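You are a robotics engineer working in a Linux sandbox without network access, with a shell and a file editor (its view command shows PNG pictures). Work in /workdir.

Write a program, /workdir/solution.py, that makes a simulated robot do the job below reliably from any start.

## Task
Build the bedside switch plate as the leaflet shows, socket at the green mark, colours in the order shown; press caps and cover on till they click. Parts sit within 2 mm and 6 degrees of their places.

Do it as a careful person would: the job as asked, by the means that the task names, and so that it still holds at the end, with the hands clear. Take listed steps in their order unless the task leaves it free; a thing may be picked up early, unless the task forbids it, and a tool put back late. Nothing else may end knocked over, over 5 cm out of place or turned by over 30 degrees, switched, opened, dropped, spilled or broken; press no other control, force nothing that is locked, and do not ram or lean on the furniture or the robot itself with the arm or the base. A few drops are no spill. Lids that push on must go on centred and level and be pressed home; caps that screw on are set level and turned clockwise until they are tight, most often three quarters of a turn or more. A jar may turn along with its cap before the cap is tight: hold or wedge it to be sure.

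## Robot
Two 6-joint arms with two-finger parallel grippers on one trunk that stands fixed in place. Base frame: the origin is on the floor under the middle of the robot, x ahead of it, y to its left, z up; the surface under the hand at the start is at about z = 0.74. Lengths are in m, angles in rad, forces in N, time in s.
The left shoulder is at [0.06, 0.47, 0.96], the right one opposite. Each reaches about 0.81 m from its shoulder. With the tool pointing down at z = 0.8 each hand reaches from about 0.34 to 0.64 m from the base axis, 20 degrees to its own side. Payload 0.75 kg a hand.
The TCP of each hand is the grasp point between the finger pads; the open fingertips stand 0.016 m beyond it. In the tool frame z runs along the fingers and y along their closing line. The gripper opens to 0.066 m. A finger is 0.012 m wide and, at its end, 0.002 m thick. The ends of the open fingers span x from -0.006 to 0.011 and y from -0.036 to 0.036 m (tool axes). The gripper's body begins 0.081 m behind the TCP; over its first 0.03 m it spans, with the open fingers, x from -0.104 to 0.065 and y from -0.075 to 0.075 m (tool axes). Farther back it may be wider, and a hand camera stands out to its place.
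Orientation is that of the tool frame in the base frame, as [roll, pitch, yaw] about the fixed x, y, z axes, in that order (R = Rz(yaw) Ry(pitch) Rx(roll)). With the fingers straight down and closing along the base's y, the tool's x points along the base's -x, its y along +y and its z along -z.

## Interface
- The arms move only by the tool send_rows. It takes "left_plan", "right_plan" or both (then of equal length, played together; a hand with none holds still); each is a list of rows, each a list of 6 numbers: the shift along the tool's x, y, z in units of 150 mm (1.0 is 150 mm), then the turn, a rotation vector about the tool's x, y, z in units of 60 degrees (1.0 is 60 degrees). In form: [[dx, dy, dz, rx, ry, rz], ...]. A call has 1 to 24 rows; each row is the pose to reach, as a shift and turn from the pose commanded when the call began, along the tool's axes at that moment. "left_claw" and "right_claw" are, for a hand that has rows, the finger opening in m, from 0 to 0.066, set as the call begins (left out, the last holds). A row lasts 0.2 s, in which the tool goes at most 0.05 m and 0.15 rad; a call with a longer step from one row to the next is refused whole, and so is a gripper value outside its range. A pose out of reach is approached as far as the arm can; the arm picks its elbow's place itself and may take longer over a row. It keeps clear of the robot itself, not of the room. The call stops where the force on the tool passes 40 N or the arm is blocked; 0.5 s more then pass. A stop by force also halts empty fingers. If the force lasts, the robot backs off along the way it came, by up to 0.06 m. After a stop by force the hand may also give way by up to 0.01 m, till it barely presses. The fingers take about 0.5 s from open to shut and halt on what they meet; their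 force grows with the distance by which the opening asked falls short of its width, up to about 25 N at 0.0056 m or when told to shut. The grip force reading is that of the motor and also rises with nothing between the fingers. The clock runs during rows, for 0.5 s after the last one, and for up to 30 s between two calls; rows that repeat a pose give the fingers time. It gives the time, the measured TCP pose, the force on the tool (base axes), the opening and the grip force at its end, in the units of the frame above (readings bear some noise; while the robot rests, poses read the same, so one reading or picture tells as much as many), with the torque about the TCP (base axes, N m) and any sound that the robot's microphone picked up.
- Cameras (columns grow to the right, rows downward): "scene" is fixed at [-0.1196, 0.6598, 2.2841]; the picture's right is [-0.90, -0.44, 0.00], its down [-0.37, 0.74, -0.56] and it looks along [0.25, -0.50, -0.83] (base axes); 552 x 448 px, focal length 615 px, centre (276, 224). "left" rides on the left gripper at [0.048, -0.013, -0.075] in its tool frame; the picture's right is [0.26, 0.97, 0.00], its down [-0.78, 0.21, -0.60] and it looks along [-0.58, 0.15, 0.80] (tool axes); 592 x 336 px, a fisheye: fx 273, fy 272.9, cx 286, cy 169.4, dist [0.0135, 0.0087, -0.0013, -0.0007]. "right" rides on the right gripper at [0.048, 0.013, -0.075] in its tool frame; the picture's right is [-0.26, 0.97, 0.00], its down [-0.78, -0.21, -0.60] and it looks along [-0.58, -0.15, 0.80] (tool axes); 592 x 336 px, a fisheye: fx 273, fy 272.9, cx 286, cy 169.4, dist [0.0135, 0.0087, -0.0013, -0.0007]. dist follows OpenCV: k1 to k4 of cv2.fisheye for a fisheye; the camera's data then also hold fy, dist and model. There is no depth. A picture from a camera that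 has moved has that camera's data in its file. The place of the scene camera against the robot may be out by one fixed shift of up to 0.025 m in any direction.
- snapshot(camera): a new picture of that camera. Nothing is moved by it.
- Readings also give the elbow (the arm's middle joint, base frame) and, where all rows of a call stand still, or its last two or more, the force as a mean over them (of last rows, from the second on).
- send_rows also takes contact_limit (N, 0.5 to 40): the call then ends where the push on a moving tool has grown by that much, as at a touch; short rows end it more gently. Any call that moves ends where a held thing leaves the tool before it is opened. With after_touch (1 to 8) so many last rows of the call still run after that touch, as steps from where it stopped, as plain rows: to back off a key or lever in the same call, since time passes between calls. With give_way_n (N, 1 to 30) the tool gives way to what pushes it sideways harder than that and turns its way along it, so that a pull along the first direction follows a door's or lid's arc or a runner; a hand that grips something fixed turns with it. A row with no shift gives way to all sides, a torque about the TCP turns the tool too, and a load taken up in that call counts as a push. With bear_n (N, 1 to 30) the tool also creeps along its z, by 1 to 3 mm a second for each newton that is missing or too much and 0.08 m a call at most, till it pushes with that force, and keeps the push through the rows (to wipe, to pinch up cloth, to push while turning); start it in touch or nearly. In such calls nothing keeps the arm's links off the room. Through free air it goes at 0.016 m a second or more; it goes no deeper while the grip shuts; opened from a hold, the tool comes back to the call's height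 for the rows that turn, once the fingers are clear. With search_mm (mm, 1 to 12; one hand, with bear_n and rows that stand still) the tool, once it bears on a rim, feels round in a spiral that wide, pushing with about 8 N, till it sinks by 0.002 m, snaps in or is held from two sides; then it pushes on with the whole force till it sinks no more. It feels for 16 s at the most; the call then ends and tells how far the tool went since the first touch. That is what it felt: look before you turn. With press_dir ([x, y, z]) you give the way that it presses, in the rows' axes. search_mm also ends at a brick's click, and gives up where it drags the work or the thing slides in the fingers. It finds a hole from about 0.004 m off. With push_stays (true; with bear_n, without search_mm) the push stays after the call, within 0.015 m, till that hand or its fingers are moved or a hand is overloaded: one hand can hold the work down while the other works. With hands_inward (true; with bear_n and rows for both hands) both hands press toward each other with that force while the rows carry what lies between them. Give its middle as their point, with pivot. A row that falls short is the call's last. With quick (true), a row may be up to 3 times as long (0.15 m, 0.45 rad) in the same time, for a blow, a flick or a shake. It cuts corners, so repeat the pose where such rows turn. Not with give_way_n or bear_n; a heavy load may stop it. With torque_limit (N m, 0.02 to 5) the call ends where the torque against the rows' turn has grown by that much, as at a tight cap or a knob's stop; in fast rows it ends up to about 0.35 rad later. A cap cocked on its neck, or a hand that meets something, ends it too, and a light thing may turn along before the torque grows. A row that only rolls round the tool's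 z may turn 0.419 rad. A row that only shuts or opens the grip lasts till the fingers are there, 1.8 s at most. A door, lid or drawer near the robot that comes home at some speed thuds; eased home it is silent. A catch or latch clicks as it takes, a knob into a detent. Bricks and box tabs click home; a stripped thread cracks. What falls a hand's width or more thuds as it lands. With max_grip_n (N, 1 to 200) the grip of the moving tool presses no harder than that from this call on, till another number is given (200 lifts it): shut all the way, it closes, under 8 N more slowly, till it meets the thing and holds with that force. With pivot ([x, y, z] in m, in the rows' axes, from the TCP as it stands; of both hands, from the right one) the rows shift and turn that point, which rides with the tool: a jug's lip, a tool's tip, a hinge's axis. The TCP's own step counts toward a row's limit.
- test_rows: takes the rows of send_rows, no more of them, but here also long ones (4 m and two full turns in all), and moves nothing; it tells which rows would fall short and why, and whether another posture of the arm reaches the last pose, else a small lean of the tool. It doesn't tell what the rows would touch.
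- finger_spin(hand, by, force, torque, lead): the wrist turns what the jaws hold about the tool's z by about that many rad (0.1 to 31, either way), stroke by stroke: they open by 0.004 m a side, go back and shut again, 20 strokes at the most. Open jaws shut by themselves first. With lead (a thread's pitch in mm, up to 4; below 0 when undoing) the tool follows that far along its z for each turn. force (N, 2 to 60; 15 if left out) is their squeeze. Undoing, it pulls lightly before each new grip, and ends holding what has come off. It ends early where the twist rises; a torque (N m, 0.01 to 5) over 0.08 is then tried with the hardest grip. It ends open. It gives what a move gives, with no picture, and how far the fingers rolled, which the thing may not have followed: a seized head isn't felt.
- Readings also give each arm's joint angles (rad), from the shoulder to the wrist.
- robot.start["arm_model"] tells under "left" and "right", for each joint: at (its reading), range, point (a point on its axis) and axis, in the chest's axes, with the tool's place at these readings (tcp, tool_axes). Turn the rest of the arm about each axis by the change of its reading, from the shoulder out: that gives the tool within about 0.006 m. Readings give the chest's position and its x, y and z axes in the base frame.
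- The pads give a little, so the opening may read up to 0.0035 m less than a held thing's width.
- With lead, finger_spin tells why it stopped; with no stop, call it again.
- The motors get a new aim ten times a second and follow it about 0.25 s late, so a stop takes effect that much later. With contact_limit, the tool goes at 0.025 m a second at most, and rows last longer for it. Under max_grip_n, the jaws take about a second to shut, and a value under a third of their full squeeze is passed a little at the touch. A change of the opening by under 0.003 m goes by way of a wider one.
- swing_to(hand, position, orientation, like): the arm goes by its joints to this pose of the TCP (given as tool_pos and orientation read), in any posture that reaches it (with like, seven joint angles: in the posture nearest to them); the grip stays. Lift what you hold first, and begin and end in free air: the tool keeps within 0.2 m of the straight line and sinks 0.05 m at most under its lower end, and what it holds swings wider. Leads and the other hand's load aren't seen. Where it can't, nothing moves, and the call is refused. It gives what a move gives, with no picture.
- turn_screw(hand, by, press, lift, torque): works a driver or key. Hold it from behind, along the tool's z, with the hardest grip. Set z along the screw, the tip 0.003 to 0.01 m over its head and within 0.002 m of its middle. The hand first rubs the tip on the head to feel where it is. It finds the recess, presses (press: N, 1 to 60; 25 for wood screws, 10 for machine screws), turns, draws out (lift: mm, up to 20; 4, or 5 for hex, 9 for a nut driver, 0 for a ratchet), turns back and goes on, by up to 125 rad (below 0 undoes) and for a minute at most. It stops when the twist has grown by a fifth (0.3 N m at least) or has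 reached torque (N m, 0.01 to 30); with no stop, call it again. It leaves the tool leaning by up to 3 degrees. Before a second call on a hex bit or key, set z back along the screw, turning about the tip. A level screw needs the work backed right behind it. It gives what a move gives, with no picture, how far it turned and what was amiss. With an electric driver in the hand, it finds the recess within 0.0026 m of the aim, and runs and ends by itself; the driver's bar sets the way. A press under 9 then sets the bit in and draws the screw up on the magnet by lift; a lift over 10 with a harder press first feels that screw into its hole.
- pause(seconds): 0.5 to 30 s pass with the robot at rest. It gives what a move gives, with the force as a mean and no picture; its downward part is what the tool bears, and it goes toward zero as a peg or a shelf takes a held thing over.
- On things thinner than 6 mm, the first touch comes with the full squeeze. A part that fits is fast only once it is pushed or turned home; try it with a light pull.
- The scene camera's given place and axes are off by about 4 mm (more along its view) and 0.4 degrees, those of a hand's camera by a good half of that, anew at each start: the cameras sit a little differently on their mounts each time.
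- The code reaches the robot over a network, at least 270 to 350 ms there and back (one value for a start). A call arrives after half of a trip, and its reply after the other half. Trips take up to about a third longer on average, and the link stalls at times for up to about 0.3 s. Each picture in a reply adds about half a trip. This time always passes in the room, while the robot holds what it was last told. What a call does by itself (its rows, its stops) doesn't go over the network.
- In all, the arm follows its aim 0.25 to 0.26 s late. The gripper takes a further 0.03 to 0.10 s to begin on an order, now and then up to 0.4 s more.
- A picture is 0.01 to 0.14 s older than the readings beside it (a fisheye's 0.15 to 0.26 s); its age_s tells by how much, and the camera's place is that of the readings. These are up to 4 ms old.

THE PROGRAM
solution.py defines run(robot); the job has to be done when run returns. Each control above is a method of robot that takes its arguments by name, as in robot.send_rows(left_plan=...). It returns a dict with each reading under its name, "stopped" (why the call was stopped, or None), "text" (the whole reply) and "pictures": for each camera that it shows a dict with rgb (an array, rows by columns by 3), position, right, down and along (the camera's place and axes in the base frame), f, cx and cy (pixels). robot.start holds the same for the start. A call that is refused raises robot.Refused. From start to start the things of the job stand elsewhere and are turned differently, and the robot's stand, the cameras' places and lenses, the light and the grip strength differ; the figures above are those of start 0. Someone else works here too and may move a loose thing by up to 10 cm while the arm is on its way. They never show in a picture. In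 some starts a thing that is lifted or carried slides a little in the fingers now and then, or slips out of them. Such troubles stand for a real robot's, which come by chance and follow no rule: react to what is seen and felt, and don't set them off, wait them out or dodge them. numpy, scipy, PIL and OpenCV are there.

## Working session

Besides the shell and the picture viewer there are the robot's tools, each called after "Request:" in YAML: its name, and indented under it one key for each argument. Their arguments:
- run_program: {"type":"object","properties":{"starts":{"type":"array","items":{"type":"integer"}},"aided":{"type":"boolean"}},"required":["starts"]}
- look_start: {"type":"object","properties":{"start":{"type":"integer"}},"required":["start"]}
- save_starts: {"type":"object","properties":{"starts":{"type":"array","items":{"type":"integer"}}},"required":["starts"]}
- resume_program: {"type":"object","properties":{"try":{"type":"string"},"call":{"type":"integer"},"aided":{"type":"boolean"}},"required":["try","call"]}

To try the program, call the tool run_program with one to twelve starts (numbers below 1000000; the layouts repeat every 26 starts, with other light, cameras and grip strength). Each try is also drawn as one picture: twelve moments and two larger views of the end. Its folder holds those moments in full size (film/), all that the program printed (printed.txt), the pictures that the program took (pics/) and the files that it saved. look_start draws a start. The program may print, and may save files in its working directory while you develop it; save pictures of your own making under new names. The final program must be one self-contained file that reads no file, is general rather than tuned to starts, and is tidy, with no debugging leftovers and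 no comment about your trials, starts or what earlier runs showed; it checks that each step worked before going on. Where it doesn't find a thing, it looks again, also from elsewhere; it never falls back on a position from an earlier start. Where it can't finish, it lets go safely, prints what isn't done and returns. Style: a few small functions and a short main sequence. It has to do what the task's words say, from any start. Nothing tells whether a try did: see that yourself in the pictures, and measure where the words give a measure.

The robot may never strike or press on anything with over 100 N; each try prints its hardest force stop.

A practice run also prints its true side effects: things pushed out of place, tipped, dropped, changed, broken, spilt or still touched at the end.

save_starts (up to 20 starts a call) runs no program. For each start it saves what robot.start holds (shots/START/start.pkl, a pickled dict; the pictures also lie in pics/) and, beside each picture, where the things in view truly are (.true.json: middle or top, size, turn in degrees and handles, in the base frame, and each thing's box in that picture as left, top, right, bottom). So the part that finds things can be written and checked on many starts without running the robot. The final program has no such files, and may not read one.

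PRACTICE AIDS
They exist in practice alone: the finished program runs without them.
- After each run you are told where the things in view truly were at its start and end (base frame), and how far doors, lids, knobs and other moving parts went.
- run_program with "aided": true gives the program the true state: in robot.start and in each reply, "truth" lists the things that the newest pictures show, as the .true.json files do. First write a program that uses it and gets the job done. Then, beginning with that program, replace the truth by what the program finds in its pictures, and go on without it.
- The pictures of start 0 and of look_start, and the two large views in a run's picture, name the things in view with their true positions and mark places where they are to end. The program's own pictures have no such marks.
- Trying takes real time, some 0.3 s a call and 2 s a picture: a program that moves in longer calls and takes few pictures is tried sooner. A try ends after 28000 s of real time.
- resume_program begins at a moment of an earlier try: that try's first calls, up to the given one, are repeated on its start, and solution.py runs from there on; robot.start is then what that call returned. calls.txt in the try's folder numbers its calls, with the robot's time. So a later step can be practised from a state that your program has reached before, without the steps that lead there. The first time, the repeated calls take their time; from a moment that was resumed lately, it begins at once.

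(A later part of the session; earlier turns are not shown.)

```bash
cd /workdir; cat dev/p4_arm.py dev/p5_find.py
```

```text
# ---------------------------------------------------------------- the arms

JOINTS = [0, 1, 3, 4, 5, 6]                      # the third reading is no joint
STRETCHED = 0.35                                 # the elbow is never straighter than this
TIPS = shift(2.7, 0, 16.6)                       # between the fingertips, from the TCP


def grip(x, y, z, yaw=0.0, lean=0.0):
    """The tool's pose with its fingertips at a point (mm), coming from above."""
    return shift(x, y, z) @ spin(yaw) @ pose(turn=(np.pi, 0, 0)) @ pose(turn=(0, -lean, 0)) @ inv(TIPS)


def hand_points(opening):
    """Points on the outside of the hand, in tool axes: fingers, rail, cameras and wrist."""
    reach = opening / 2
    rims = [(-2, 7.5, reach + 3, 16), (-5, 9, reach + 7, 6), (-15, 15, reach + 18, -20), (-27, 27, reach + 40, -45),
            (-30, 30, 75, -81), (45, 65, 28, -62), (-104, -65, 25, -81), (-104, 45, 35, -130)]
    return np.array([(x, y, z) for back, front, wide, z in rims for x in (back, front) for y in (-wide, wide)]) * MM


class Chain:
    """An arm's kinematics."""

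    def __init__(self, model, chest):
        self.zero, self.limits, pivots, axes = (np.array(model[key])[JOINTS]
                                                for key in ("at", "range", "point", "axis"))
        self.pivots, self.axes = pivots + chest, axes / norm(axes, axis=1, keepdims=True)
        self.home = placed(np.add(model["tcp"], chest), model["tool_axes"])

    def forward(self, joints):
        """The tool's pose and its Jacobian."""
        link, pivots, axes = np.eye(4), [], []
        turns = Rotation.from_rotvec(self.axes * (joints - self.zero)[:, None]).as_matrix()
        for pivot, axis, turn in zip(self.pivots, self.axes, turns):
            pivots.append(apply(link, pivot))
            axes.append(link[:3, :3] @ axis)
            link[:3, 3], link[:3, :3] = apply(link, pivot - turn @ pivot), link[:3, :3] @ turn
        tool = link @ self.home
        return tool, np.hstack([np.cross(axes, tool[:3, 3] - pivots), axes]).T

    def solve(self, target, joints):
        """Joint angles near the given ones for a pose, or None."""
        weights = np.repeat([1, 0.2], 3)
        for _ in range(30):
            tool, jacobian = self.forward(joints)
            miss, slope = gap(tool, target) * weights, jacobian.T * weights
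            if norm(miss) < 2e-6:
                inside = np.abs(joints - self.limits.mean(1)) < np.ptp(self.limits, axis=1) / 2 - 0.005
                return joints if inside.all() else None
            joints = joints + np.linalg.solve(slope @ slope.T + 0.3 * (miss @ miss) * np.eye(6), slope @ miss)
            joints[2] = max(joints[2], STRETCHED)
        return None


class Arm:
    """An arm that makes up for its joints' friction and for the errors of its readings."""

    def __init__(self, robot, side):
        self.robot, self.side = robot, side
        self.chain = Chain(robot.start["arm_model"][side], robot.start["chest position"])
        self.error = np.zeros(9)                 # of the six joints and of the shoulder's place
        self.spread = np.diag([0.04, 0.015, 0.015, 0.04, 0.04, 0.03, 0.02, 0.01, 0.006]) ** 2
        self.lead = np.array([[-2.5, -38, -13, -3, -4, -4], [2.5, -2, 2, 3, 4, 4]]) / 1000
        self.mounts, self.mount, self.aim = [], None, None
        self.load, self.held = None, None        # the part in hand, and its pose from the tool
        self.read(robot.start)

    def read(self, reply):
        self.reply, self.opening = reply, reply[f"{self.side}_opening"]
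        turn = Rotation.from_euler("xyz", reply[f"{self.side}_orientation"])
        self.reading = pose(reply[f"{self.side}_tool_pos"], turn.as_rotvec())
        coarse = np.array(reply[f"{self.side}_joint angles"])[JOINTS]
        exact = self.chain.solve(self.reading, coarse)
        self.joints = coarse if exact is None else exact

    @property
    def tool(self):
        return pose(self.error[6:]) @ self.chain.forward(self.joints + self.error[:6])[0]

    def joints_for(self, target, near=None):
        near = self.joints * (1, 1, 1, 0, 1, 0) if near is None else near
        joints = self.chain.solve(pose(-self.error[6:]) @ target, near + self.error[:6])
        return None if joints is None else joints - self.error[:6]

    def slack(self, *targets):
        """How far the joints keep from the ends of their ways at these poses; 0 out of reach."""
        least = np.inf
        for target in targets:
            joints = self.joints_for(target)
            if joints is None:
                return 0
            least = min(least, joints[2] - STRETCHED, 2 * joints[4] - 0.4, 5 * np.abs(self.chain.limits.T - joints).min())
        return least

    def drawn_in(self, target):
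        """The pose, brought as far toward the shoulder as the arm needs."""
        inward = np.r_[(self.chain.pivots[1] - target[:3, 3])[:2], 0, 0, 0, 0]
        nearer = (nudged(target, inward * share) for share in np.arange(0, 0.2, 0.01))
        return next((at for at in nearer if self.slack(at) > 0.05), target)

    def route(self, start, end):
        """Poses on a straight line, turned so that the wrist's joints move evenly."""
        first, last = self.joints_for(start, self.joints), self.joints_for(end)
        if first is None or last is None:
            raise Trouble(f"out of the {self.side} arm's reach")
        count = int(max(norm(gap(start, end)[:3]) / 0.028, np.abs(last - first).max() / 0.11)) + 2
        way = []
        for joints, place in zip(np.linspace(first, last, count) + self.error[:6],
                                 np.linspace(start[:3, 3], end[:3, 3], count) - self.error[6:]):
            for _ in range(5):
                tool, jacobian = self.chain.forward(joints)
                joints[:3] += np.linalg.solve(jacobian[:3, :3], place - tool[:3, 3]).clip(-0.3, 0.3)
                joints[2] = max(joints[2], STRETCHED + 0.03)
            way.append(pose(self.error[6:]) @ tool)
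        return way

    def anchor(self):
        """Make the commanded pose a known one; for free air only."""
        self.aim = self.chain.forward(self.joints + self.lead.mean(0))[0]
        self.read(self.robot.swing_to(
            hand=self.side, position=self.aim[:3, 3].tolist(), like=list(self.reply[f"{self.side}_joint angles"]),
            orientation=Rotation.from_matrix(self.aim[:3, :3]).as_euler("xyz").tolist()))

    def send(self, aims, opening=None):
        """Command these poses in turn; raises Trouble where the robot stops short."""
        ways = zip([self.aim] + aims, aims)
        aims = [aim for start, end in ways for aim in between(start, end, 0.048, 0.145)]
        for first in range(0, len(aims), 24):
            batch = aims[first:first + 24]
            rows = [gap(np.eye(4), inv(self.aim) @ aim) / np.repeat([0.15, 60 * DEG], 3) for aim in batch]
            order = {f"{self.side}_plan": np.array(rows).tolist()}
            if opening is not None and not first:
                order[f"{self.side}_claw"] = opening
            self.read(self.robot.send_rows(**order))
            self.aim = batch[-1]
            if self.reply["stopped"] or "out of reach" in self.reply["text"]:
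                self.aim = self.reading
                raise Trouble(f"the {self.side} arm stopped: {self.reply['stopped'] or 'out of reach'}")

    def fingers(self, millimetres):
        self.send([self.aim] * 3, millimetres * MM)

    def move(self, *targets, step=0.03, opening=None, free=True):
        """Go straight through the poses, each joint led by what its friction takes."""
        joints, aims, sense = self.joints, [], np.zeros(6)
        ways = zip((self.tool,) + targets, targets)
        way = [at for start, end in ways for at in between(start, end, step, 4 * step)]
        last = gap(way[-1], ([self.tool] + way)[-2])
        if norm(last[:3]) > 0.006:
            way[-1:] = [nudged(way[-1], last * rest) for rest in (0.4, 0.1, 0)]
        for target in way:
            ahead = self.joints_for(target, joints)
            if ahead is None:
                raise Trouble(f"out of the {self.side} arm's reach")
            sense = np.clip(sense + (ahead - joints) / 0.001, -1, 1)
            joints = ahead
            lead = self.lead.mean(0) + sense * (self.lead[1] - self.lead[0]) / 2
            aims.append(self.chain.forward(joints + lead)[0])
        self.send(aims + aims[-1:], None if opening is None else opening * MM)
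        if free:
            self.lead += [sense == -1, sense == 1] * np.clip(0.6 * (joints - self.joints), -0.008, 0.008)

    def look(self, landmarks=(), blockers=()):
        """A new view; the landmarks in it correct the arm's idea of where it is."""
        picture = self.robot.snapshot(camera=self.side)["pictures"][self.side]
        told = inv(self.reading) @ placed(picture["position"], [picture[key] for key in ("right", "down", "along")])
        view = View(picture, told)
        if self.opening > 0.035 and len(self.mounts) < 12:
            fingers, match = view.fit(fingers_shape(self.opening), np.eye(4),
                                      doubt((1.2, 1.2, 3), 0.15, told), centre=told[:3, 3])
            if match > 0.6:
                self.mounts.append(gap(told, inv(fingers) @ told))
        self.mount = nudged(told, np.median(self.mounts or [np.zeros(6)], axis=0))
        view.camera = self.tool @ self.mount
        view.mask_fingers(self.tool, self.opening)
        if landmarks:
            self.calibrate(view, landmarks, blockers)
        return view

    def calibrate(self, view, landmarks, blockers=(), seen=None):
        """One step of a Kalman filter on the errors of the readings.

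        With seen, the first landmark is taken to appear at that pose.
        """
        self.spread += np.diag(np.repeat([0.001, 0.002, 0.0004], 3)) ** 2
        effect = np.hstack([self.chain.forward(self.joints + self.error[:6])[1], np.eye(6, 3)])
        link, tool = self.spread @ effect.T, self.tool
        if seen is None:
            twist, match, information = view.align(landmarks, tool[:3, 3], effect @ link, blockers)
            noise = 20 * inv(information + np.eye(6)) + doubt(0.3, 0.1)
        else:
            twist, match, noise = -gap(tool, landmarks[0][1] @ inv(seen) @ tool), 1, doubt(5, 1.5)
        if match > 0.45:
            self.error -= link @ np.linalg.solve(effect @ link, twist)
            self.spread -= link @ inv(effect @ link + noise) @ link.T
            self.spread = (self.spread + self.spread.T) / 2
            view.camera = self.tool @ self.mount
        return match


# ---------------------------------------------------------------- finding things

def likeness(view, part, frame):
    """How much the hue, shade and symbol at a pose are the part's, from 0 to 1."""
    middle = np.array([0, 0, part.shape.height / 2])
    inside = view.colours(apply(frame, middle + 0.8 * (part.shape.points - middle)))
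    if part.plate or len(inside) < 20:
        return 1
    least_glare = np.argsort(inside.min(1))[len(inside) // 6:len(inside) // 3]
    body = inside[least_glare].mean(0)
    faults = [np.abs(body / body.max() - part.tint).max() * min(1, body.max() / 0.35) / 0.27,
              (body.max() - 0.15) / 0.2 if part.dark else (0.45 - body.max()) / 0.25]
    if part.symbol:
        spots = view.colours(apply(frame, np.array([(x * MM, y * MM, part.shape.height) for x, y in part.symbol])))
        faults += list(1 - np.abs(np.log(spots.sum(1) / body.sum())) / 0.8)
    FEAT[:]=np.r_[body/body.max(),body.max(),max(faults[2:],default=0)]
    return np.exp(-np.sum(np.clip(faults, 0, None) ** 4))
FEAT=np.zeros(5)


def judge(views, part, frame):
    """How well the nearest views that show a place agree on the part being there, and its pose."""
    points = apply(frame, part.shape.points)
    views = [view for view in views if view.shows(points).mean() > (0.5 if part.plate else 0.75)]
    scores = []
    for view in sorted(views, key=lambda view: norm(gap(view.camera, frame)[:3]))[:3]:
        spread = doubt((1.3, 1.3, 0.7), (0.3, 0.3, 1)) if scores else doubt((2.5, 2.5, 0.7), (0.3, 0.3, 4))
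        fitted, match = view.fit(part.shape, frame, spread, starts=30)
        frame = frame if scores else fitted
        scores.append(match * likeness(view, part, fitted))
        if scores[0] < 0.1:
            break
    return sum(scores) / (len(scores) + 0.2), frame


def sightings(views, part):
    """Where the views show a thing like the part: scores and poses."""
    guesses = []
    for view in views:
        for guess in view.candidates(part.shape, TABLE_Z + part.plate * REST_TOP * MM, 4 if part.plate else 20):
            if not any(norm(gap(guess, other) * (1, 1, 1, 0, 0, 0.015)) < 0.004 for other in guesses):
                guesses.append(guess)
    return [found for found in (judge(views, part, guess) for guess in guesses) if found[0] > 0.36]


def clearance(points, things):
    """How far the points keep from the things, each taken as a block down to the table."""
    least = np.full(points.shape[:-1], np.inf)
    for shape, frame in things:
        local = apply(inv(frame), points)
        beside = (np.abs(local[..., :2]) - shape.half).max(-1)
        least = np.minimum(least, np.maximum(beside, local[..., 2] - shape.height))
    return least.min(-1)


def find_box(arm, stations):
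    """Where the arm sees the back box with its green mark, and the view."""
    for station in stations:
        arm.move(station, step=0.04, opening=66)
        view = arm.look()
        for seen in view.candidates(BOX, TABLE_Z, 4):
            for wide in (14, 5):
                seen, match = max((view.fit(BOX, seen @ shift(x, y), doubt(0.7 * wide, 3), starts=150)
                                   for x in (-wide, 0, wide) for y in (-wide, 0, wide)), key=lambda fit: fit[1])
            red, green, blue = view.colour(apply(seen, GREEN_MARK.mean(1)[None] * MM))
            if match > 0.55 and green > 1.05 * max(red, blue):
                return seen, view
    raise Trouble(f"the {arm.side} hand does not see the back box")
```

```bash
cd /workdir; cat dev/p6_job.py
```

```text
# ---------------------------------------------------------------- the job

WORK_HALF_WIDTH = 0.42   # the hands keep within this of the box, along the row
AWAY = -np.pi / 2        # the grip's yaw at which the hand's camera looks away from the robot


class Bench:
    """The two arms, the box and what is known of the parts."""

    def __init__(self, robot):
        self.left, self.right = Arm(robot, "left"), Arm(robot, "right")
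        self.parts, self.box, self.rests = leaflet(), None, []

    def landmarks(self):
        frame = self.parts[0]
        return [(BOX, self.box)] + [(FRAME, frame.pose)] * frame.seated

    def things(self, but=None):
        return [(part.shape, part.pose) for part in self.parts if part.pose is not None and part is not but]

    def room(self, points, but=None):
        """How far the points keep from all things and from the work area's ends."""
        ends = WORK_HALF_WIDTH - np.abs(apply(inv(self.box), points)[..., 0]).max(-1)
        return clearance(points, self.things(but) + self.rests + [(BOX, self.box)]), ends

    def vacant(self, part, frame):
        """Whether no other thing stands where the part would at this pose."""
        return self.room(apply(frame, part.shape.points * (0.7, 0.7, 0)), part)[0] > 0

    def look(self, arm):
        if arm.load:
            arm.load.pose = arm.tool @ arm.held
        frame = self.parts[0]
        return arm.look(self.landmarks(), self.things(but=frame if frame.seated else None))

    def travel(self, arm, target, opening=None):
        """Go to a pose by a way that passes over all that stands between."""
        points = hand_points(opening or arm.opening / MM)
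        if arm.load:
            points = np.vstack([points, apply(arm.held, arm.load.shape.points)])
        for height in TABLE_Z + np.arange(0.045, 0.13, 0.005):
            start, end = (arm.drawn_in(raised(at, max(0, height - apply(at, points)[:, 2].min()) / MM))
                          for at in (arm.tool, target))
            way = arm.route(start, end)
            swept = [apply(at, points) for a, b in zip(way, way[1:]) for at in between(a, b, 0.008, 0.1)]
            if self.room(np.vstack(swept), arm.load)[0] > 0.012:
                break
        arm.move(*way, target, opening=opening, step=0.03 if arm.load else 0.04)

    def park(self, arm):
        place = (-410, -240, 170) if arm is self.left else (210, -110, 120)
        target = self.box @ grip(*place, AWAY if arm is self.left else -0.5)
        if norm(gap(arm.tool, target)[:3]) > 0.03:
            self.travel(arm, target, 66)

    def make_way(self, arm, place):
        """Park the other arm if it is near a place that this one goes to."""
        other = self.left if arm is self.right else self.right
        if other is self.left or norm(gap(other.tool, place)[:2]) < 0.4:
            self.park(other)


def calibrate(bench):
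    """Find the box, which sets the frame for all else, and adjust both arms to it."""
    left, right = bench.left, bench.right
    left.anchor()
    right.anchor()
    left.move(grip(280, 180, 960, np.pi), step=0.04)
    seen, view = find_box(right, [grip(x, y, 970, np.pi) for x, y in ((445, -190), (400, -160), (480, -240), (380, -280))])
    level = about(right.tool[:3, 3] + (0, 0, 0.2), np.r_[0, 0, 0, np.cross(seen[:3, 2], (0, 0, 1))]) @ seen
    bench.box = pose((*level[:2, 3], TABLE_Z), (0, 0, yaw_of(level)))
    right.calibrate(view, bench.landmarks(), seen=seen)
    right.calibrate(view, bench.landmarks())
    for station in (grip(0, -60, 120, AWAY), grip(90, 0, 110)):
        right.move(bench.box @ station, step=0.04)
        bench.look(right)
    bench.park(right)
    seen, view = find_box(left, [grip(x, y, 950, 150 * DEG, lean * DEG)
                                 for x, y, lean in ((395, -40, 20), (385, -70, 30), (440, -30, 30))])
    left.calibrate(view, bench.landmarks(), seen=seen)
    left.calibrate(view, bench.landmarks())
    left.move(grip(400, 40, 860, 110 * DEG, 10 * DEG), step=0.04)
    bench.look(left)


def survey(bench, arm, weave=45):
    """Look over an arm's side of the table and note where the loose parts stand."""
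    side, views = -270 if arm is bench.left else 260, []
    for row, y in enumerate((-240, -180, -120, -60, 0, 55, 55)):
        stations = [bench.box @ grip(side + weave * (-1) ** row, y, 165, AWAY, lean * DEG)
                    for lean in range(15 * (y > 0), 50, 5)]
        station = next((at for at in stations if arm.slack(at) > 0.15), None)
        if station is not None:
            bench.make_way(arm, station)
            bench.travel(arm, station, 4)
            views.append(bench.look(arm))
    parts = [part for part in bench.parts if not part.seated and part.clicks == (arm is bench.right)]
    found = [(*sighting, name) for name, part in {part.name: part for part in parts}.items()
             for sighting in sightings(views, part)]
    for part in parts:
        part.pose = None
    for _, at, name in sorted(found, key=lambda sighting: -sighting[0] - 0.1 * ("socket" in sighting[2])):
        part = next((part for part in parts if part.name == name and part.pose is None), None)
        if part and bench.vacant(part, at):
            part.pose = at
            bench.rests += [(bar, at @ under) for bar, under in REST] * part.plate


def hold_on(pinch, yaw, lean):
    """The tool's pose on a block, and the width between the fingers."""
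    x, y, z = pinch
    width = np.ptp(y) * abs(np.cos(yaw)) + np.ptp(x) * abs(np.sin(yaw))
    return grip(x.mean(), y.mean(), z[0] + 4.8 * abs(np.sin(lean)), yaw, lean), width


def best_hold(bench, part, pinch, arms, yaws, leans, goal):
    """The arm and hold that take the part to a goal most upright and with most room."""
    options = []
    for arm in arms:
        for yaw in yaws:
            for lean in np.array(leans) * DEG:
                hold, width = hold_on(pinch, yaw, lean)
                points = np.vstack([apply(at @ hold, hand_points(width + 9)) for at in (part.pose, goal)])
                things, ends = bench.room(points[points[:, 2] > TABLE_Z + 0.08 * part.plate], part)
                cost = abs(lean) + 0.1 * abs(yaw) + 2 * abs(np.sin(2 * yaw)) + 60 * max(0, 0.008 - things) + 20 * max(0, -ends)
                options.append((cost, arm, hold, width))
    least, best = np.inf, None
    for cost, arm, hold, width in sorted(options, key=lambda option: option[0]):
        if cost < least:
            slack = arm.slack(*(near for at in (part.pose @ hold, goal @ hold)
                                for near in (at, raised(at, 45), at @ shift(z=-55))))
            cost += 1.5 * max(0, 0.5 - slack)
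            if slack > 0.08 and cost < least:
                least, best = cost, (arm, hold, width)
    return best


def locate(bench, arm, part, spread):
    """Refine a loose part's pose from close by, and make sure that it is that part."""
    view, guesses = bench.look(arm), [part.pose]
    if spread > 2:
        guesses += [at for at in view.candidates(part.shape, part.pose[2, 3], 8)
                    if norm(gap(at, part.pose)[:3]) < 2 * part.shape.half.max() and bench.vacant(part, at)]
    fits = [view.fit(part.shape, at, doubt((spread, spread, 0.8), (0.3, 0.3, spread)), bench.things(but=part), starts=150)
            for at in guesses]
    frame, match = max(fits, key=lambda fit: fit[1] - 0.1 * abs(gap(part.pose, fit[0])[5]))
    if match < 0.42 or likeness(view, part, frame) < 0.2 or norm(gap(part.pose, frame)[:3]) > 0.018:
        part.pose = None
        raise Trouble("it is no longer where it was seen")
    part.pose = frame


def track(bench, arm):
    """See how the part lies in the hand now."""
    view, part = bench.look(arm), arm.load
    tips = (arm.tool @ TIPS)[:3, 3]
    frame, match = view.fit(part.shape, arm.tool @ arm.held, doubt((1.5, 0.5, 1.5), (1, 3, 1), arm.tool), centre=tips)
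    if match < 0.35:
        raise Trouble("it is not seen in the hand")
    arm.held = inv(arm.tool) @ frame


def pick(bench, arm, part, hold, width):
    bench.make_way(arm, part.pose)
    bench.travel(arm, part.pose @ hold @ shift(z=-55), 66)
    for back, spread in ((20, 5), (0, 1.5)):
        locate(bench, arm, part, spread)
        arm.move(part.pose @ hold @ shift(z=-back), opening=min(66, width + 9), step=0.012, free=back > 0)
    arm.fingers(0)
    if not 0.7 * width - 2 < arm.opening / MM < width + 1.5:
        raise Trouble("the fingers did not close on it")
    arm.load = part
    arm.held = nudged(inv(hold), gap(inv(hold), inv(arm.tool) @ part.pose) * (1, 0, 1, 0, 1, 0))
    arm.move(raised(arm.tool, 12), step=0.012)
    track(bench, arm)


def let_go(arm, by=9):
    arm.load.pose, arm.load = arm.tool @ arm.held, None
    arm.fingers(min(66, arm.opening / MM + by))
    arm.move(raised(arm.tool, 12), raised(arm.tool, 12) @ shift(z=-20), step=0.012)


def free_spot(bench, part, arm, reach):
    """A clear place near the part, no farther than reach from an arm's shoulder."""
    x, y = np.meshgrid(np.arange(-340, 340, 8), np.arange(-190, 120, 8))
    spots = apply(bench.box, np.c_[x.ravel(), y.ravel(), np.zeros(x.size)] * MM)
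    footprint = (part.shape.points[::3] * (1, 1, 0)) @ bench.box[:3, :3].T - (0, 0, 0.02)
    room = bench.room(spots[:, None] + footprint, part)[0]
    stretch = norm((spots - arm.chain.pivots[1])[:, :2], axis=1)
    cost = norm(spots - part.pose[:3, 3], axis=1) + 20 * (0.022 - room).clip(0) + 20 * (stretch - reach).clip(0)
    return pose(spots[cost.argmin()], (0, 0, yaw_of(bench.box)))


def bring_near(bench, part):
    """Move a part that the right hand cannot take upright toward where it can."""
    height = part.shape.height / MM
    pinch = block(*part.shape.half / MM, max(3, height - 15), height)
    for toward in ((bench.right, 0.555), (bench.left, 0.58), (bench.left, 0.65), (bench.right, 0.65)):
        spot = free_spot(bench, part, *toward)
        plan = best_hold(bench, part, pinch, (bench.left, bench.right), np.arange(-11, 13) * 15 * DEG, range(0, 65, 5), spot)
        if plan:
            break
    else:
        raise Trouble("no hand reaches it")
    arm = plan[0]
    pick(bench, arm, part, *plan[1:])
    bench.travel(arm, raised(spot @ inv(arm.held), 12))
    track(bench, arm)
    arm.move(raised(spot @ inv(arm.held), -3), step=0.004, free=False)
    let_go(arm)
    part.pose = spot


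def fetch(bench, part):
    """Get the part into the right hand."""
    for weave in (-45, 90, -90):
        if part.pose is None:
            survey(bench, bench.right if part.clicks else bench.left, weave)
    if part.pose is None:
        raise Trouble("it is nowhere to be seen")
    for _ in range(3):
        plan = best_hold(bench, part, part.pinch, [bench.right], [AWAY if part.shape is FRAME else 0],
                         [0] if part.plate else range(-24, 13, 4), bench.box @ part.seat)
        if plan:
            return pick(bench, plan[0], part, *plan[1:])
        bring_near(bench, part)
    raise Trouble("the right hand does not reach it")


def insert(bench, part):
    """Lower the held part onto what it fits, trying again where it stands on a rim."""
    arm, seat = bench.right, bench.box @ part.seat
    bench.travel(arm, raised(seat @ inv(arm.held), part.entry + 24))
    track(bench, arm)
    for attempt in range(10):
        aside = 0.4 * np.sqrt(max(0, attempt - 1))
        mouth = seat @ shift(aside * np.cos(2.4 * attempt), aside * np.sin(2.4 * attempt), part.entry)
        for height in (12, 4):
            arm.move(raised(mouth @ inv(arm.held), height), step=0.004)
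            track(bench, arm)
        depth = np.clip((inv(arm.held) @ TIPS)[2, 3] / MM - 1, 3, 6.5) if part.shape is COVER else 6.5
        arm.move(raised(mouth @ inv(arm.held), -depth), step=0.003, free=False)
        if gap(mouth, arm.tool @ arm.held)[2] < -0.45 * depth * MM:
            return
    raise Trouble("it does not go in")


def press_home(bench, part):
    """Push the held part down; the joints give, so a deeper aim presses harder."""
    arm = bench.right
    home = raised(arm.tool, gap(arm.tool @ arm.held, bench.box @ part.seat)[2] / MM)
    for depth in (5, 9, 13):
        if "snap" not in arm.reply["text"]:
            arm.move(raised(home, -depth), step=0.005, free=False)
        if "snap" in arm.reply["text"] or not part.clicks:
            return
    raise Trouble("it did not click")


def check_seated(bench, part):
    arm, seat = bench.right, bench.box @ part.seat
    part.pose = seat
    arm.fingers(66)
    view = bench.look(arm)
    frame, match = view.fit(part.shape, seat, doubt((1, 1, 2), 1.5), [] if part.plate else bench.landmarks())
    miss = gap(seat, frame)
    if match < 0.35 or norm(miss[:3]) > 3 * MM or norm(miss[3:]) > 4 * DEG:
        raise Trouble("it does not sit in its place")
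    part.seated = True


def press_on(bench, part, along=0):
    """Press a part in its place down with the fingertips; tells whether it clicked."""
    arm = bench.right
    tops = [bench.box @ part.seat @ grip(along, 0, part.shape.height / MM, 0, lean * DEG) for lean in (0, 6, 12)]
    top = next((at for at in tops if arm.slack(at) > 0.45), tops[-1])
    arm.move(raised(top, 18), opening=62 if part.plate else 14)
    for depth in (9, 14):
        arm.move(raised(top, -depth), step=0.004, free=False)
        clicked = "snap" in arm.reply["text"]
        if clicked:
            break
    arm.move(raised(top, 20), step=0.012)
    return clicked


def fit_part(bench, part):
    fetch(bench, part)
    insert(bench, part)
    if part.shape is COVER:
        let_go(bench.right, 6)
        if not any([press_on(bench, part, along) for along in (0, -70, 70)]):
            raise Trouble("it did not click")
    else:
        press_home(bench, part)
        let_go(bench.right)
    check_seated(bench, part)
```

```bash
cd /workdir; cat dev/rec.py dev/hooks.py dev/m3.py dev/data.py dev/ed.py dev/replay.py; ls runs
```

```text
# ---- dev only: recorder
import pickle, traceback, time, os
U=np.r_[[1e3]*3,[57.3]*3]
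def fmt(v,n=1): return '['+' '.join(f'{a:.{n}f}' for a in np.ravel(v))+']'
LOGL=[]
def log(*a):
    LOGL.append(f'{len(REC.calls):4d} '+' '.join(str(x) for x in a))
class Rec:
    def __init__(s,robot):
        s.robot=robot; s.start=robot.start; s.Refused=robot.Refused; s.calls=[]
    def __getattr__(s,name):
        def call(**kw):
            r=getattr(s.robot,name)(**kw)
            d=dict(r); d['pictures']={c:{k:v for k,v in p.items() if k!='rgb'} for c,p in (r.get('pictures') or {}).items()}
            s.calls.append((name,kw,d))
            ex=[l for l in r['text'].split('\n') if l.strip() and not l.startswith(('left_','right_','chest','t:','left joints allow','right joints allow'))]
            if name!='snapshot' and ex: log('TEXT',ex)
            return r
        return call
    def dump(s):
        pickle.dump((s.start,s.calls),open('log.pkl','wb')); open('dev.txt','w').write('\n'.join(LOGL)+'\n')
def recorded(main):
    def run(robot):
        global REC
        REC=Rec(robot)
        try: main(REC)
        except Exception as e: log(traceback.format_exc()); print('EXC',repr(e)[:150])
        if type(robot).__name__!='Offline': REC.dump()
    return run
def _wrap(cls,name,fn):
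    orig=getattr(cls,name)
    setattr(cls,name,lambda s,*a,**k: fn(orig,s,*a,**k))
def _cal(o,s,view,lm,*a,**k):
    t=s.tool; m=o(s,view,lm,*a,**k); log('cal',s.side,'%.2f'%m,fmt(gap(t,s.tool)*U),fmt(s.error*1e3,0)); return m
_wrap(Arm,'calibrate',_cal)
def _move(o,s,*t,**k):
    r=o(s,*t,**k); log('move',s.side[0],fmt(t[-1][:3,3]*1e3),'miss',fmt(gap(t[-1],s.tool)*U),'F',fmt(s.reply[s.side+'_contact_force'],0),'o%.1f'%(s.opening*1e3)); return r
_wrap(Arm,'move',_move)
VIEWS=[]
def _look(o,s,*a,**k):
    off=type(REC.robot).__name__=='Offline'
    if off: s.read(REC.robot.sync())
    v=o(s,*a,**k); v.n=REC.robot.i if off else len(REC.calls); v.side=s.side
    if off: VIEWS.append(v); del VIEWS[:-40]
    return v
_wrap(Arm,'look',_look)
def _align(o,s,things,centre,cov,blockers=(),*a,**k):
    r=o(s,things,centre,cov,blockers,*a,**k); M=about(centre,r[0])
    s.__dict__.setdefault('fits',[]).append(([(sh,M@f) for sh,f in things],list(blockers),s.camera,r[1],r[0])); del s.fits[:-3]; return r
_wrap(View,'align',_align)

def _fn(name,fn):
    orig=globals()[name]; globals()[name]=lambda *a,**k: fn(orig,*a,**k)
LAST={};DATA=[];FITS=[]
def _fit(o,s,shape,frame,*a,**k):
    r=o(s,shape,frame,*a,**k); FITS.append(r); return r
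_wrap(View,'fit',_fit)
def _look2(o,s,*a,**k):
    v=o(s,*a,**k); FITS.clear()
    DATA.append(dict(kind='look',call=v.n,side=s.side,camera=v.camera,tool=s.tool,opening=s.opening,box=B.box,
        parts=[(p.pose,p.seated) for p in B.parts],error=s.error.copy())); return v
_wrap(Arm,'look',_look2)
def _after(name):
    def f(o,bench,*a,**k):
        arm=next((x for x in a if isinstance(x,Arm)),bench.right);part=next((x for x in a if isinstance(x,Part)),arm.load)
        prior=part.pose;held=arm.held;n=len(DATA)
        try: return o(bench,*a,**k)
        finally:
          if len(DATA)>n and FITS:
            if name=='track': prior=arm.tool@held
            if name=='check_seated': prior=bench.box@part.seat
            r=max(FITS,key=lambda r:r[1]+(r[0] is part.pose))
            DATA[-1].update(kind=name,part=bench.parts.index(part),prior=prior,result=r,args=[x for x in a if np.isscalar(x)])
            log(name,'%.2f '%r[1]+fmt(gap(np.eye(4),inv(prior)@r[0])*U))
    return f
for n in ('locate','track','check_seated'): _fn(n,_after(n))
def _pick(o,b,arm,part,hold,width):
    log('PICK',part.name,arm.side,fmt(gap(np.eye(4),part.pose)*U,0),'z',fmt((part.pose@hold)[:3,2],3),width); return o(b,arm,part,hold,width)
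_fn('pick',_pick)
def _survey(o,b,*a,**k):
    t=time.time(); n=len(DATA); r=o(b,*a,**k)
    for d in DATA[n:]: d.update(kind='survey',group=n)
    log('SURVEY','%.0fs'%(time.time()-t),'; '.join(p.name[:8]+fmt(gap(np.eye(4),p.pose)[[0,1,5]]*U[[0,1,5]],0) for p in b.parts if p.pose is not None and not p.seated)); return r
_fn('survey',_survey)
def _tr(o,s,*a):
    log('TROUBLE',*a); o(s,*a)
_wrap(Trouble,'__init__',_tr)
def _bi(o,s,*a):
    global B
    B=s; o(s,*a)
_wrap(Bench,'__init__',_bi)
def _dump(o,s):
    o(s); pickle.dump(DATA,open('data.pkl','wb'))
_wrap(Rec,'dump',_dump)
def run(robot):
    global B
    B=bench=Bench(robot);R=B.right
    calibrate(bench)
    survey(bench,bench.left);survey(bench,bench.right)
    for part in bench.parts:
        for i in range(3):
            try:
                fit_part(bench,part);break
            except Trouble as e:
                if 'no longer' in str(e): continue
                robot.pause(seconds=1.5)
                for c in ('left','right','scene'): robot.snapshot(camera=c)
                raise
    B.park(R)
# from data import *: program globals + records(run, kinds) with .view, .truth (pose of the part in my frame), .part
import sys;sys.path.insert(0,'/workdir/dev')
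from replay import *
G=load(os.environ.get('SRC','solution.py'));globals().update({k:v for k,v in G.items() if k not in('__name__','log')})
from types import SimpleNamespace as NS
def records(d,kinds=None,test=lambda r:True):
    D=pickle.load(open(d+'/data.pkl','rb'));st,calls=pickle.load(open(d+'/log.pkl','rb'))
    snaps=[c[2] for c in calls if c[0]=='snapshot']
    files=sorted((f for f in glob.glob(d+'/pics/*.png') if '/000_' not in f),key=lambda f:int(f.split('/')[-1].split('_')[0]))
    bx=[t['centre'][0]+.08 for r in [st]+snaps for t in r.get('truth') or [] if t['name']=='blue dispenser pump head']
    TB=pose((bx[0] if bx else .485,-.19,.74),(0,0,-np.pi/2))
    for i,(r,s,f) in enumerate(zip(D,snaps,files)):
        r=NS(**r);r.i=i;r.run=d.split('start')[-1]
        if kinds and r.kind not in kinds: continue
        P=leaflet()
        for p,(a,b) in zip(P,r.parts): p.pose,p.seated=a,b
        r.parts=P;r.part=P[r.part] if hasattr(r,'part') else None
        if not test(r): continue
        p=dict(s['pictures'][r.side]);p['rgb']=cv2.imread(f)[:,:,::-1];r.picture=p
        v=r.view=View(p,r.camera);v.mask_fingers(r.tool,r.opening);v.n=f'{r.run}:{r.call}'
        M=np.eye(4) if r.box is None else r.box@inv(TB)
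        r.all=[]
        for t in s.get('truth') or []:
            q=[q for q in P if q.name in t['name']]
            if q and 'yaw' in t: r.all.append((q[0].name,M@pose(t['centre'],(0,0,t['yaw']*DEG))@pose((0,0,-q[0].shape.height/2))))
        if r.part: r.truth=min([a for n,a in r.all if n==r.part.name],key=lambda a:norm(gap(a,r.prior)[:3]),default=None)
        r.bench=Bench.__new__(Bench);r.bench.parts=P;r.bench.box=r.box;r.bench.rests=[]
        yield r
def runs(p): return sorted(glob.glob('/workdir/runs/'+p+'/data.pkl')) and [f[:-9] for f in sorted(glob.glob('/workdir/runs/'+p+'/data.pkl'))]
import re
def sub(f,*pairs):
    f='/workdir/dev/'+f;s=open(f).read()
    for a,b in zip(pairs[::2],pairs[1::2]):
        assert s.count(a)==1,(f,a,s.count(a))
        s=s.replace(a,b)
    open(f,'w').write(s)
def func(f,name,new):
    f='/workdir/dev/'+f;s=open(f).read()
    i=re.search(r'^def %s\('%name,s,re.M).start();k=s.index('\n',i)+1;m=re.search(r'^\S',s[k:],re.M)
    j=len(s) if m is None else k+m.start()
    open(f,'w').write(s[:i]+(new.strip('\n')+'\n\n\n' if new else '')+s[j:])
# usage: from replay import *; G=replay('runs/008_start0')  -> globals of the program, with VIEWS, LOGL
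import os; os.environ['OMP_NUM_THREADS']='1'; os.environ['OPENBLAS_NUM_THREADS']='1'
import pickle,glob,cv2,numpy as np,sys,json
from scipy.spatial.transform import Rotation
os.system('rm -f /workdir/tmp/a.png')
class End(BaseException): pass
class Offline:
    offline=True
    class Refused(Exception): pass
    def __init__(s,d,fake,upto):
        s.start,s.log=pickle.load(open(d+'/log.pkl','rb')); s.d=d; s.i=0; s.fake=fake; s.last=dict(s.start); s.pics=dict(s.start['pictures']); s.aim={}
        s.files=sorted((f for f in glob.glob(d+'/pics/*.png') if '/000_' not in f),key=lambda f:int(f.split('/')[-1].split('_')[0]))
        if upto: s.log=s.log[:upto]
    def sync(s):
        while s.i<len(s.log) and s.log[s.i][0]!='snapshot': s.last=dict(s.log[s.i][2]); s.i+=1
        return s.last
    def __getattr__(s,name):
        def call(**kw):
            for sd in ('left','right'):
                if kw.get('hand')==sd and name=='swing_to': s.aim[sd]=(np.array(kw['position']),Rotation.from_euler('xyz',kw['orientation']))
                if sd+'_plan' in kw:
                    p,R=s.aim[sd]; r=np.array(kw[sd+'_plan'][-1]); s.aim[sd]=(p+R.apply(r[:3]*.15),R*Rotation.from_rotvec(r[3:]*np.pi/3))
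            if s.i<len(s.log) and s.log[s.i][0]==name:
                r=s.log[s.i][2]; s.i+=1
                for c,p in r['pictures'].items(): p['rgb']=cv2.imread(s.files.pop(0))[:,:,::-1].copy()
                if name!='snapshot': s.last=dict(r)
                return r
            if s.i<len(s.log) and name!='snapshot': return dict(s.last,stopped=None)
            if not s.fake: raise End(f'end at {s.i}/{len(s.log)}')
            s.log=[]
            if name=='snapshot':
                c=kw['camera']; p=dict(s.pics[c]); R=Rotation.from_euler('xyz',s.last[c+'_orientation'])*Rotation.from_euler('xyz',s.start[c+'_orientation']).inv()
                p['position']=R.apply(np.subtract(p['position'],s.start[c+'_tool_pos']))+s.last[c+'_tool_pos']
                for k in ('right','down','along'): p[k]=R.apply(p[k])
                return {'pictures':{c:p},'text':''}
            for sd,(p,R) in s.aim.items(): s.last[sd+'_tool_pos']=p; s.last[sd+'_orientation']=R.as_euler('xyz')
            return dict(s.last)
        return call
def load(src='solution.py'):
    G={'__name__':'__main__'}; exec(compile(open(src).read(),src,'exec'),G); exec(open('dev/dbg.py').read(),G); return G
def replay(d,fake=False,upto=None,src='solution.py',G=None):
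    G=G or load(src)
    try: G['run'](Offline(d,fake,upto))
    except End as e: print(d,e)
    return G
def show(G,views,nc=3,sc=1.0,crop=None,fn='/workdir/tmp/a.png',sel=slice(-3,None),gamma=.7):
    ims=[]
    for v in views:
        fits=getattr(v,'fits',[])[sel]
        groups=[([(sh,v.camera@np.linalg.inv(f[2])@p) for sh,p in f[0]],[(sh,v.camera@np.linalg.inv(f[2])@p) for sh,p in f[1]]) for f in fits]
        ims.append(G['draw'](v,groups,sc,crop,text=f'{v.n} '+' '.join('%.2f'%f[3] for f in fits),gamma=gamma))
    G['montage'](ims,nc,fn)
002_start1
003_start0
004_start0
004_start1
005_start0
005_start26
005_start52
006_start0
006_start26
007_start0
008_start0
008_start1
008_start2
008_start3
008_start4
008_start5
008_start6
008_start7
008_start8
008_start9
009_start10
009_start11
009_start12
009_start14
009_start16
010_start1
010_start2
011_start0
011_start3
012_start0
012_start14
012_start3
012_start9
013_start0
013_start1
013_start10
013_start2
013_start4
013_start5
013_start6
013_start7
013_start8
013_start9
```

```bash
cd /workdir; for f in tmp/dry.py tmp/s.py tmp/v.sh tmp/a1.py tmp/a2.py tmp/a3.py tmp/a4.py tmp/d7.py tmp/t9.py; do echo "#### $f"; cat $f; done
```

```text
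#### tmp/dry.py
# dry run with a kinematic stand-in and stubbed vision: finds crashes and reach problems
import sys;sys.path.insert(0,'dev')
from replay import *
import time
for s in sys.argv[1:]:
    G=load();globals().update({k:v for k,v in G.items() if k!='__name__'})
    R=Offline.__new__(Offline);R.start=pickle.load(open(f'shots/{s}/start.pkl','rb'));R.log=[];R.i=0;R.fake=True;R.last=dict(R.start,stopped=None,text='');R.pics=dict(R.start['pictures']);R.aim={}
    T={}
    for f in glob.glob(f'shots/{s}/pics/*.true.json'):
        d=json.load(open(f));d=d if isinstance(d,list) else d.get('things',d)
        for t in d:
            if 'centre' in t: T[(t['name'],tuple(np.round(t['centre'],3)))]=t
    bx=[t['centre'][0]+.08 for t in T.values() if t['name']=='blue dispenser pump head'];box=pose((bx[0] if bx else .51,-.19,.74),(0,0,-np.pi/2))
    G['sightings']=lambda v,p,*a,**k:[(.8,pose((*t['centre'][:2],.74+.012*p.plate),(0,0,t['yaw']*DEG))) for t in T.values() if p.name in t['name']]
    def fb(arm,st): arm.move(st[0],opening=66);return box,arm.look()
    G['find_box']=fb;G['likeness']=lambda *a:1
    View.align=lambda s,*a,**k:(np.zeros(6),.8,np.eye(6)*1e7);View.candidates=lambda *a,**k:[];View.mask_fingers=lambda *a:0
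    W=[0];op=G['pick']
    def pk(b,arm,part,hold,width): W[0]=width;return op(b,arm,part,hold,width)
    G['pick']=pk
    def send(s,aims,opening=None):
        for a in aims:
            j=s.chain.solve(a,s.joints)
            if j is None: G['log']('NOTE aim unreachable',s.side,a[:3,3])
            else: s.joints=j
        s.joints=s.joints-s.lead.mean(0);s.aim=aims[-1];s.reply=dict(s.reply,text='heard: snap')
        if hasattr(s,'sounds'): s.sounds+='snap'
        if opening is not None: s.opening=opening or (W[0]-1.2)*MM
    Arm.send=send;Arm.read=(lambda o:lambda s,r:None if getattr(s,'aim',None) is not None else o(s,r))(Arm.read)
    t0=time.time();G['run'](R);L=G['LOGL']
    print(s,'%ds'%(time.time()-t0),fmt(box[0,3],3),sum(p.seated for p in G['B'].parts),' '.join(l.split(' [')[0].split()[-1][0]+'%d'%round(np.degrees(np.arccos(-float(l.split('] ')[-2].split()[-1])))) for l in L if ' PICK' in l),[l[5:] for l in L if 'TROUBLE' in l or 'NOTE' in l][:4],flush=True)
    if 'Traceback' in L[-1]: print('\n'.join(l for l in L[-1].split('During')[0].split('\n') if '^' not in l)[-700:])
#### tmp/s.py
# compact summary of runs: per pick one line
import sys,re,numpy as np
for d in sys.argv[1:]:
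    print('==',d);line='';low=1
    for l in open(d+'/dev.txt'):
        m=re.match(r' *(\d+) (\w+) ?(.*)',l)
        if not m:
            if 'Error' in l: line+=' '+l.strip()[:150]
            continue
        n,k,r=m.groups()
        v=[np.array(x.split(),float) for x in re.findall(r'\[([-0-9. ]+)\]',r)]
        if k=='PICK':
            print(line);w=r.split(' [')[0].split();line=f'{n} {w[0][:5]}{w[1][:1].upper()} {w[-1][0]}{np.degrees(np.arccos(-v[1][2])):.0f}'
        elif k in('locate','track','check_seated') and v:
            q=float(r.split()[0]);big=np.abs(v[0][:3]).max()>(4 if k=='locate' else 1.9) or np.abs(v[0][3:]).max()>2.5
            line+=' '+k[0]+f'{q*100:.0f}'+(str(np.round(v[0]).astype(int).tolist()).replace(' ','') if big else '')
        elif k=='TEXT': line+=' <'+re.sub(r"[\[\]']|heard: ",'',r)[:110]+'>'
        elif k=='TROUBLE': line+=' !!'+r[:80]
        elif k=='SURVEY': line+=f' SURVEY({len(v)})'
        elif k=='NOTE': line+=' {'+r[:150]+'}'
    print(line)
#### tmp/v.sh
#!/bin/bash
sed -E 's/(cal [a-z]+ [0-9.]+ \[[^]]*\]).*/\1/; s/-?\b0\.0\b/0/g; s/\b0\././g' $1/dev.txt | grep -E '^ *[0-9]+ ' | cut -c1-${2:-200}
#### tmp/a1.py
import sys;sys.path.insert(0,'dev')
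from data import *
out={};ori={}
for d in runs('013*'):
    for r in records(d,['locate','survey']):
      v=r.view
      if r.kind=='locate':
        if r.truth is None or norm(gap(r.truth,r.prior)[:3])>.015: continue
        L=[(r.part,r.truth)]
        if 'socket' in r.part.name and r.args[0]>2:
            m=[v.fit(r.part.shape,r.truth@spin(k*np.pi/2),doubt((2,2,.8),(.3,.3,2)),r.bench.things(but=r.part))[1] for k in range(4)]
            ori.setdefault(r.part.name,[]).append('%d/%d'%(m[0]*100,100*max(m[1:] if r.part.clicks else m[1:2])))
      else: L=[([p for p in r.parts if p.name==n][0],a) for n,a in r.all if a[2,3]<.745 and v.shows(apply(a,FRAME.points*.2)).mean()>.9 and norm(gap(v.camera,a)[:2])<.22 and r.call<45]
      for p,a in L:
        g,m=v.fit(p.shape,a,doubt((2,2,.8),(.3,.3,2)),starts=30);l=likeness(v,p,g)
        if not p.plate: out.setdefault((p.name,r.kind[0]),[]).append(np.r_[FEAT,m,l])
for k,a in sorted(out.items()): print(*k,len(a),*[fmt(np.nanpercentile(a,q,axis=0)*100,0) for q in (0,50,100)])
for k,a in ori.items(): print(k,*a)
#### tmp/a2.py
import sys;sys.path.insert(0,'dev')
from data import *
ims=[]
for s,c in [(4,322),(4,301),(10,280),(6,329),(2,82),(2,100),(8,82),(8,92),(8,94),(6,562),(4,432),(5,97)]:
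    r=next(records(f'runs/013_start{s}',['locate','track','check_seated'],lambda r:r.call>=c))
    ims.append(draw(r.view,[([(r.part.shape,r.result[0])],[])],1.2,(160,70,460,336),text=f'{r.view.n} {r.kind} {r.result[1]:.2f}',gamma=.5))
montage(ims,4)
#### tmp/a3.py
import sys;sys.path.insert(0,'dev')
from data import *
# error (in box axes) of tracked poses over the box
out={}
for d in runs(sys.argv[1]):
    row={}
    for r in records(d,['track'],lambda r:r.side=='right' and norm(gap(r.box@r.part.seat,r.prior)[:2])<.01):
        if r.truth is None: continue
        c=pose((0,0,r.part.shape.height/2));e=gap(inv(r.box)@r.truth@c,inv(r.box)@r.result[0]@c)*U
        row.setdefault(r.part.name,[]).append(e)
    print(d[-7:],' '.join(k[:2]+k.split()[1][0]+'%d'%len(a)+fmt(np.mean(a,0)[:2]*10,0)+'%.0f'%(10*norm(np.std(a,0)[:2])) for k,a in row.items()))
#### tmp/a4.py
import sys;sys.path.insert(0,'dev')
from data import *
R=[r for d in runs('013*') for r in records(d,['track'],lambda r:r.side=='right' and r.parts.index(r.part) in (1,3,8,10))]
def ev(cov):
    out={};last=None
    for r in R:
        if last is None or last.run!=r.run or last.i!=r.i-1: held=inv(r.tool)@r.prior
        f,m=r.view.fit(r.part.shape,r.tool@held,doubt(*cov,r.tool),centre=(r.tool@TIPS)[:3,3]);d=gap(held,inv(r.tool)@f)*U;held=inv(r.tool)@f;last=r
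        if r.truth is not None and norm(gap(r.box@r.part.seat,r.prior)[:2])<.01:
            c=pose((0,0,r.part.shape.height/2));e=gap(inv(r.box)@r.truth@c,inv(r.box)@f@c)*U
            out.setdefault(r.part.name,[]).append(np.r_[e[:2],d[4],m])
    return ' | '.join(k[:2]+fmt(np.mean(a,0)[:2],1)+fmt(np.std(a,0)[:3],2)+' m%.2f %.2f'%(np.min(a,0)[3],np.mean(a,0)[3]) for k,a in out.items())
for A,ka,kb in (((-.3,.3),.25,55),((-1.5,-.5,.5,1.5),.25,55),((-1.5,-.5,.5,1.5),.35,30),(np.linspace(-2,2,7),.35,30),(np.linspace(-2,2,7),.4,18)):
    G.update(ASIDE=A,KA=ka,KB=kb);print(len(A),kb,ev(((1.5,.5,1.5),(1,3,1))))
G.update(ASIDE=np.linspace(-2,2,7),KA=.35,KB=30)
for cov in (((.6,.3,1.5),(.4,1.5,.4)),((.3,.2,1.5),(.2,.7,.2))): print(cov,ev(cov))
#### tmp/d7.py
import sys;sys.path.insert(0,'tmp')
from sv2 import *
import time
for f in sys.argv[1:]:
  V,box,T=get(f);t0=time.time();out=[]
  for p in {p.name:p for p in leaflet()}.values():
    S=sightings(V[p.clicks],p);tr=[t for t in T if p.name in t['name']]
    near=lambda f,q,d,a: norm(f[:2,3]-q['centre'][:2])<d and abs(yaw_of(f)/DEG-q['yaw'])<a
    good=[max([s for s,f in S if near(f,q,.028,9)],default=0) for q in tr];bad=max([s for s,f in S if not any(near(f,q,.1 if p.plate else .04,999) for q in tr)],default=0)
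    out.append(p.name[:3]+p.name.split()[1][0]+' '+','.join('%d'%(g*100) for g in good)+('/%d'%(bad*100) if bad else ''))
  print(f[7:-4],'%ds'%(time.time()-t0),'  '.join(out),flush=True)
#### tmp/t9.py
import sys;sys.path.insert(0,'dev')
from replay import *
G=load();globals().update(G)
S=pickle.load(open('shots/0/start.pkl','rb'));M=inv(rpose(S,'right'))@ppose(S['pictures']['right'])
ims=[]
for d in sorted(glob.glob('runs/00[89]_*')):
    f=sorted(glob.glob(d+'/pics/*right.png'))[1];p=json.load(open(f[:-3]+'json'));p['rgb']=cv2.imread(f)[:,:,::-1]
    v=View(p,ppose(p));v.mask_fingers(v.camera@inv(M),.066)
    g=v.candidates(BOX,.74,1)[0];R=[]
    for k in range(2):
        b=g@shift(*np.random.randn(2)*2)
        for wide in (14,5):
            b,m=max((v.fit(BOX, b @ shift(x, y), doubt(0.7 * wide, 3), starts=150) for x in (-wide, 0, wide) for y in (-wide, 0, wide)), key=lambda fit: fit[1]);R+=[m]
    print(d[5:],fmt(R,2),fmt(gap(g,b)*U))
```

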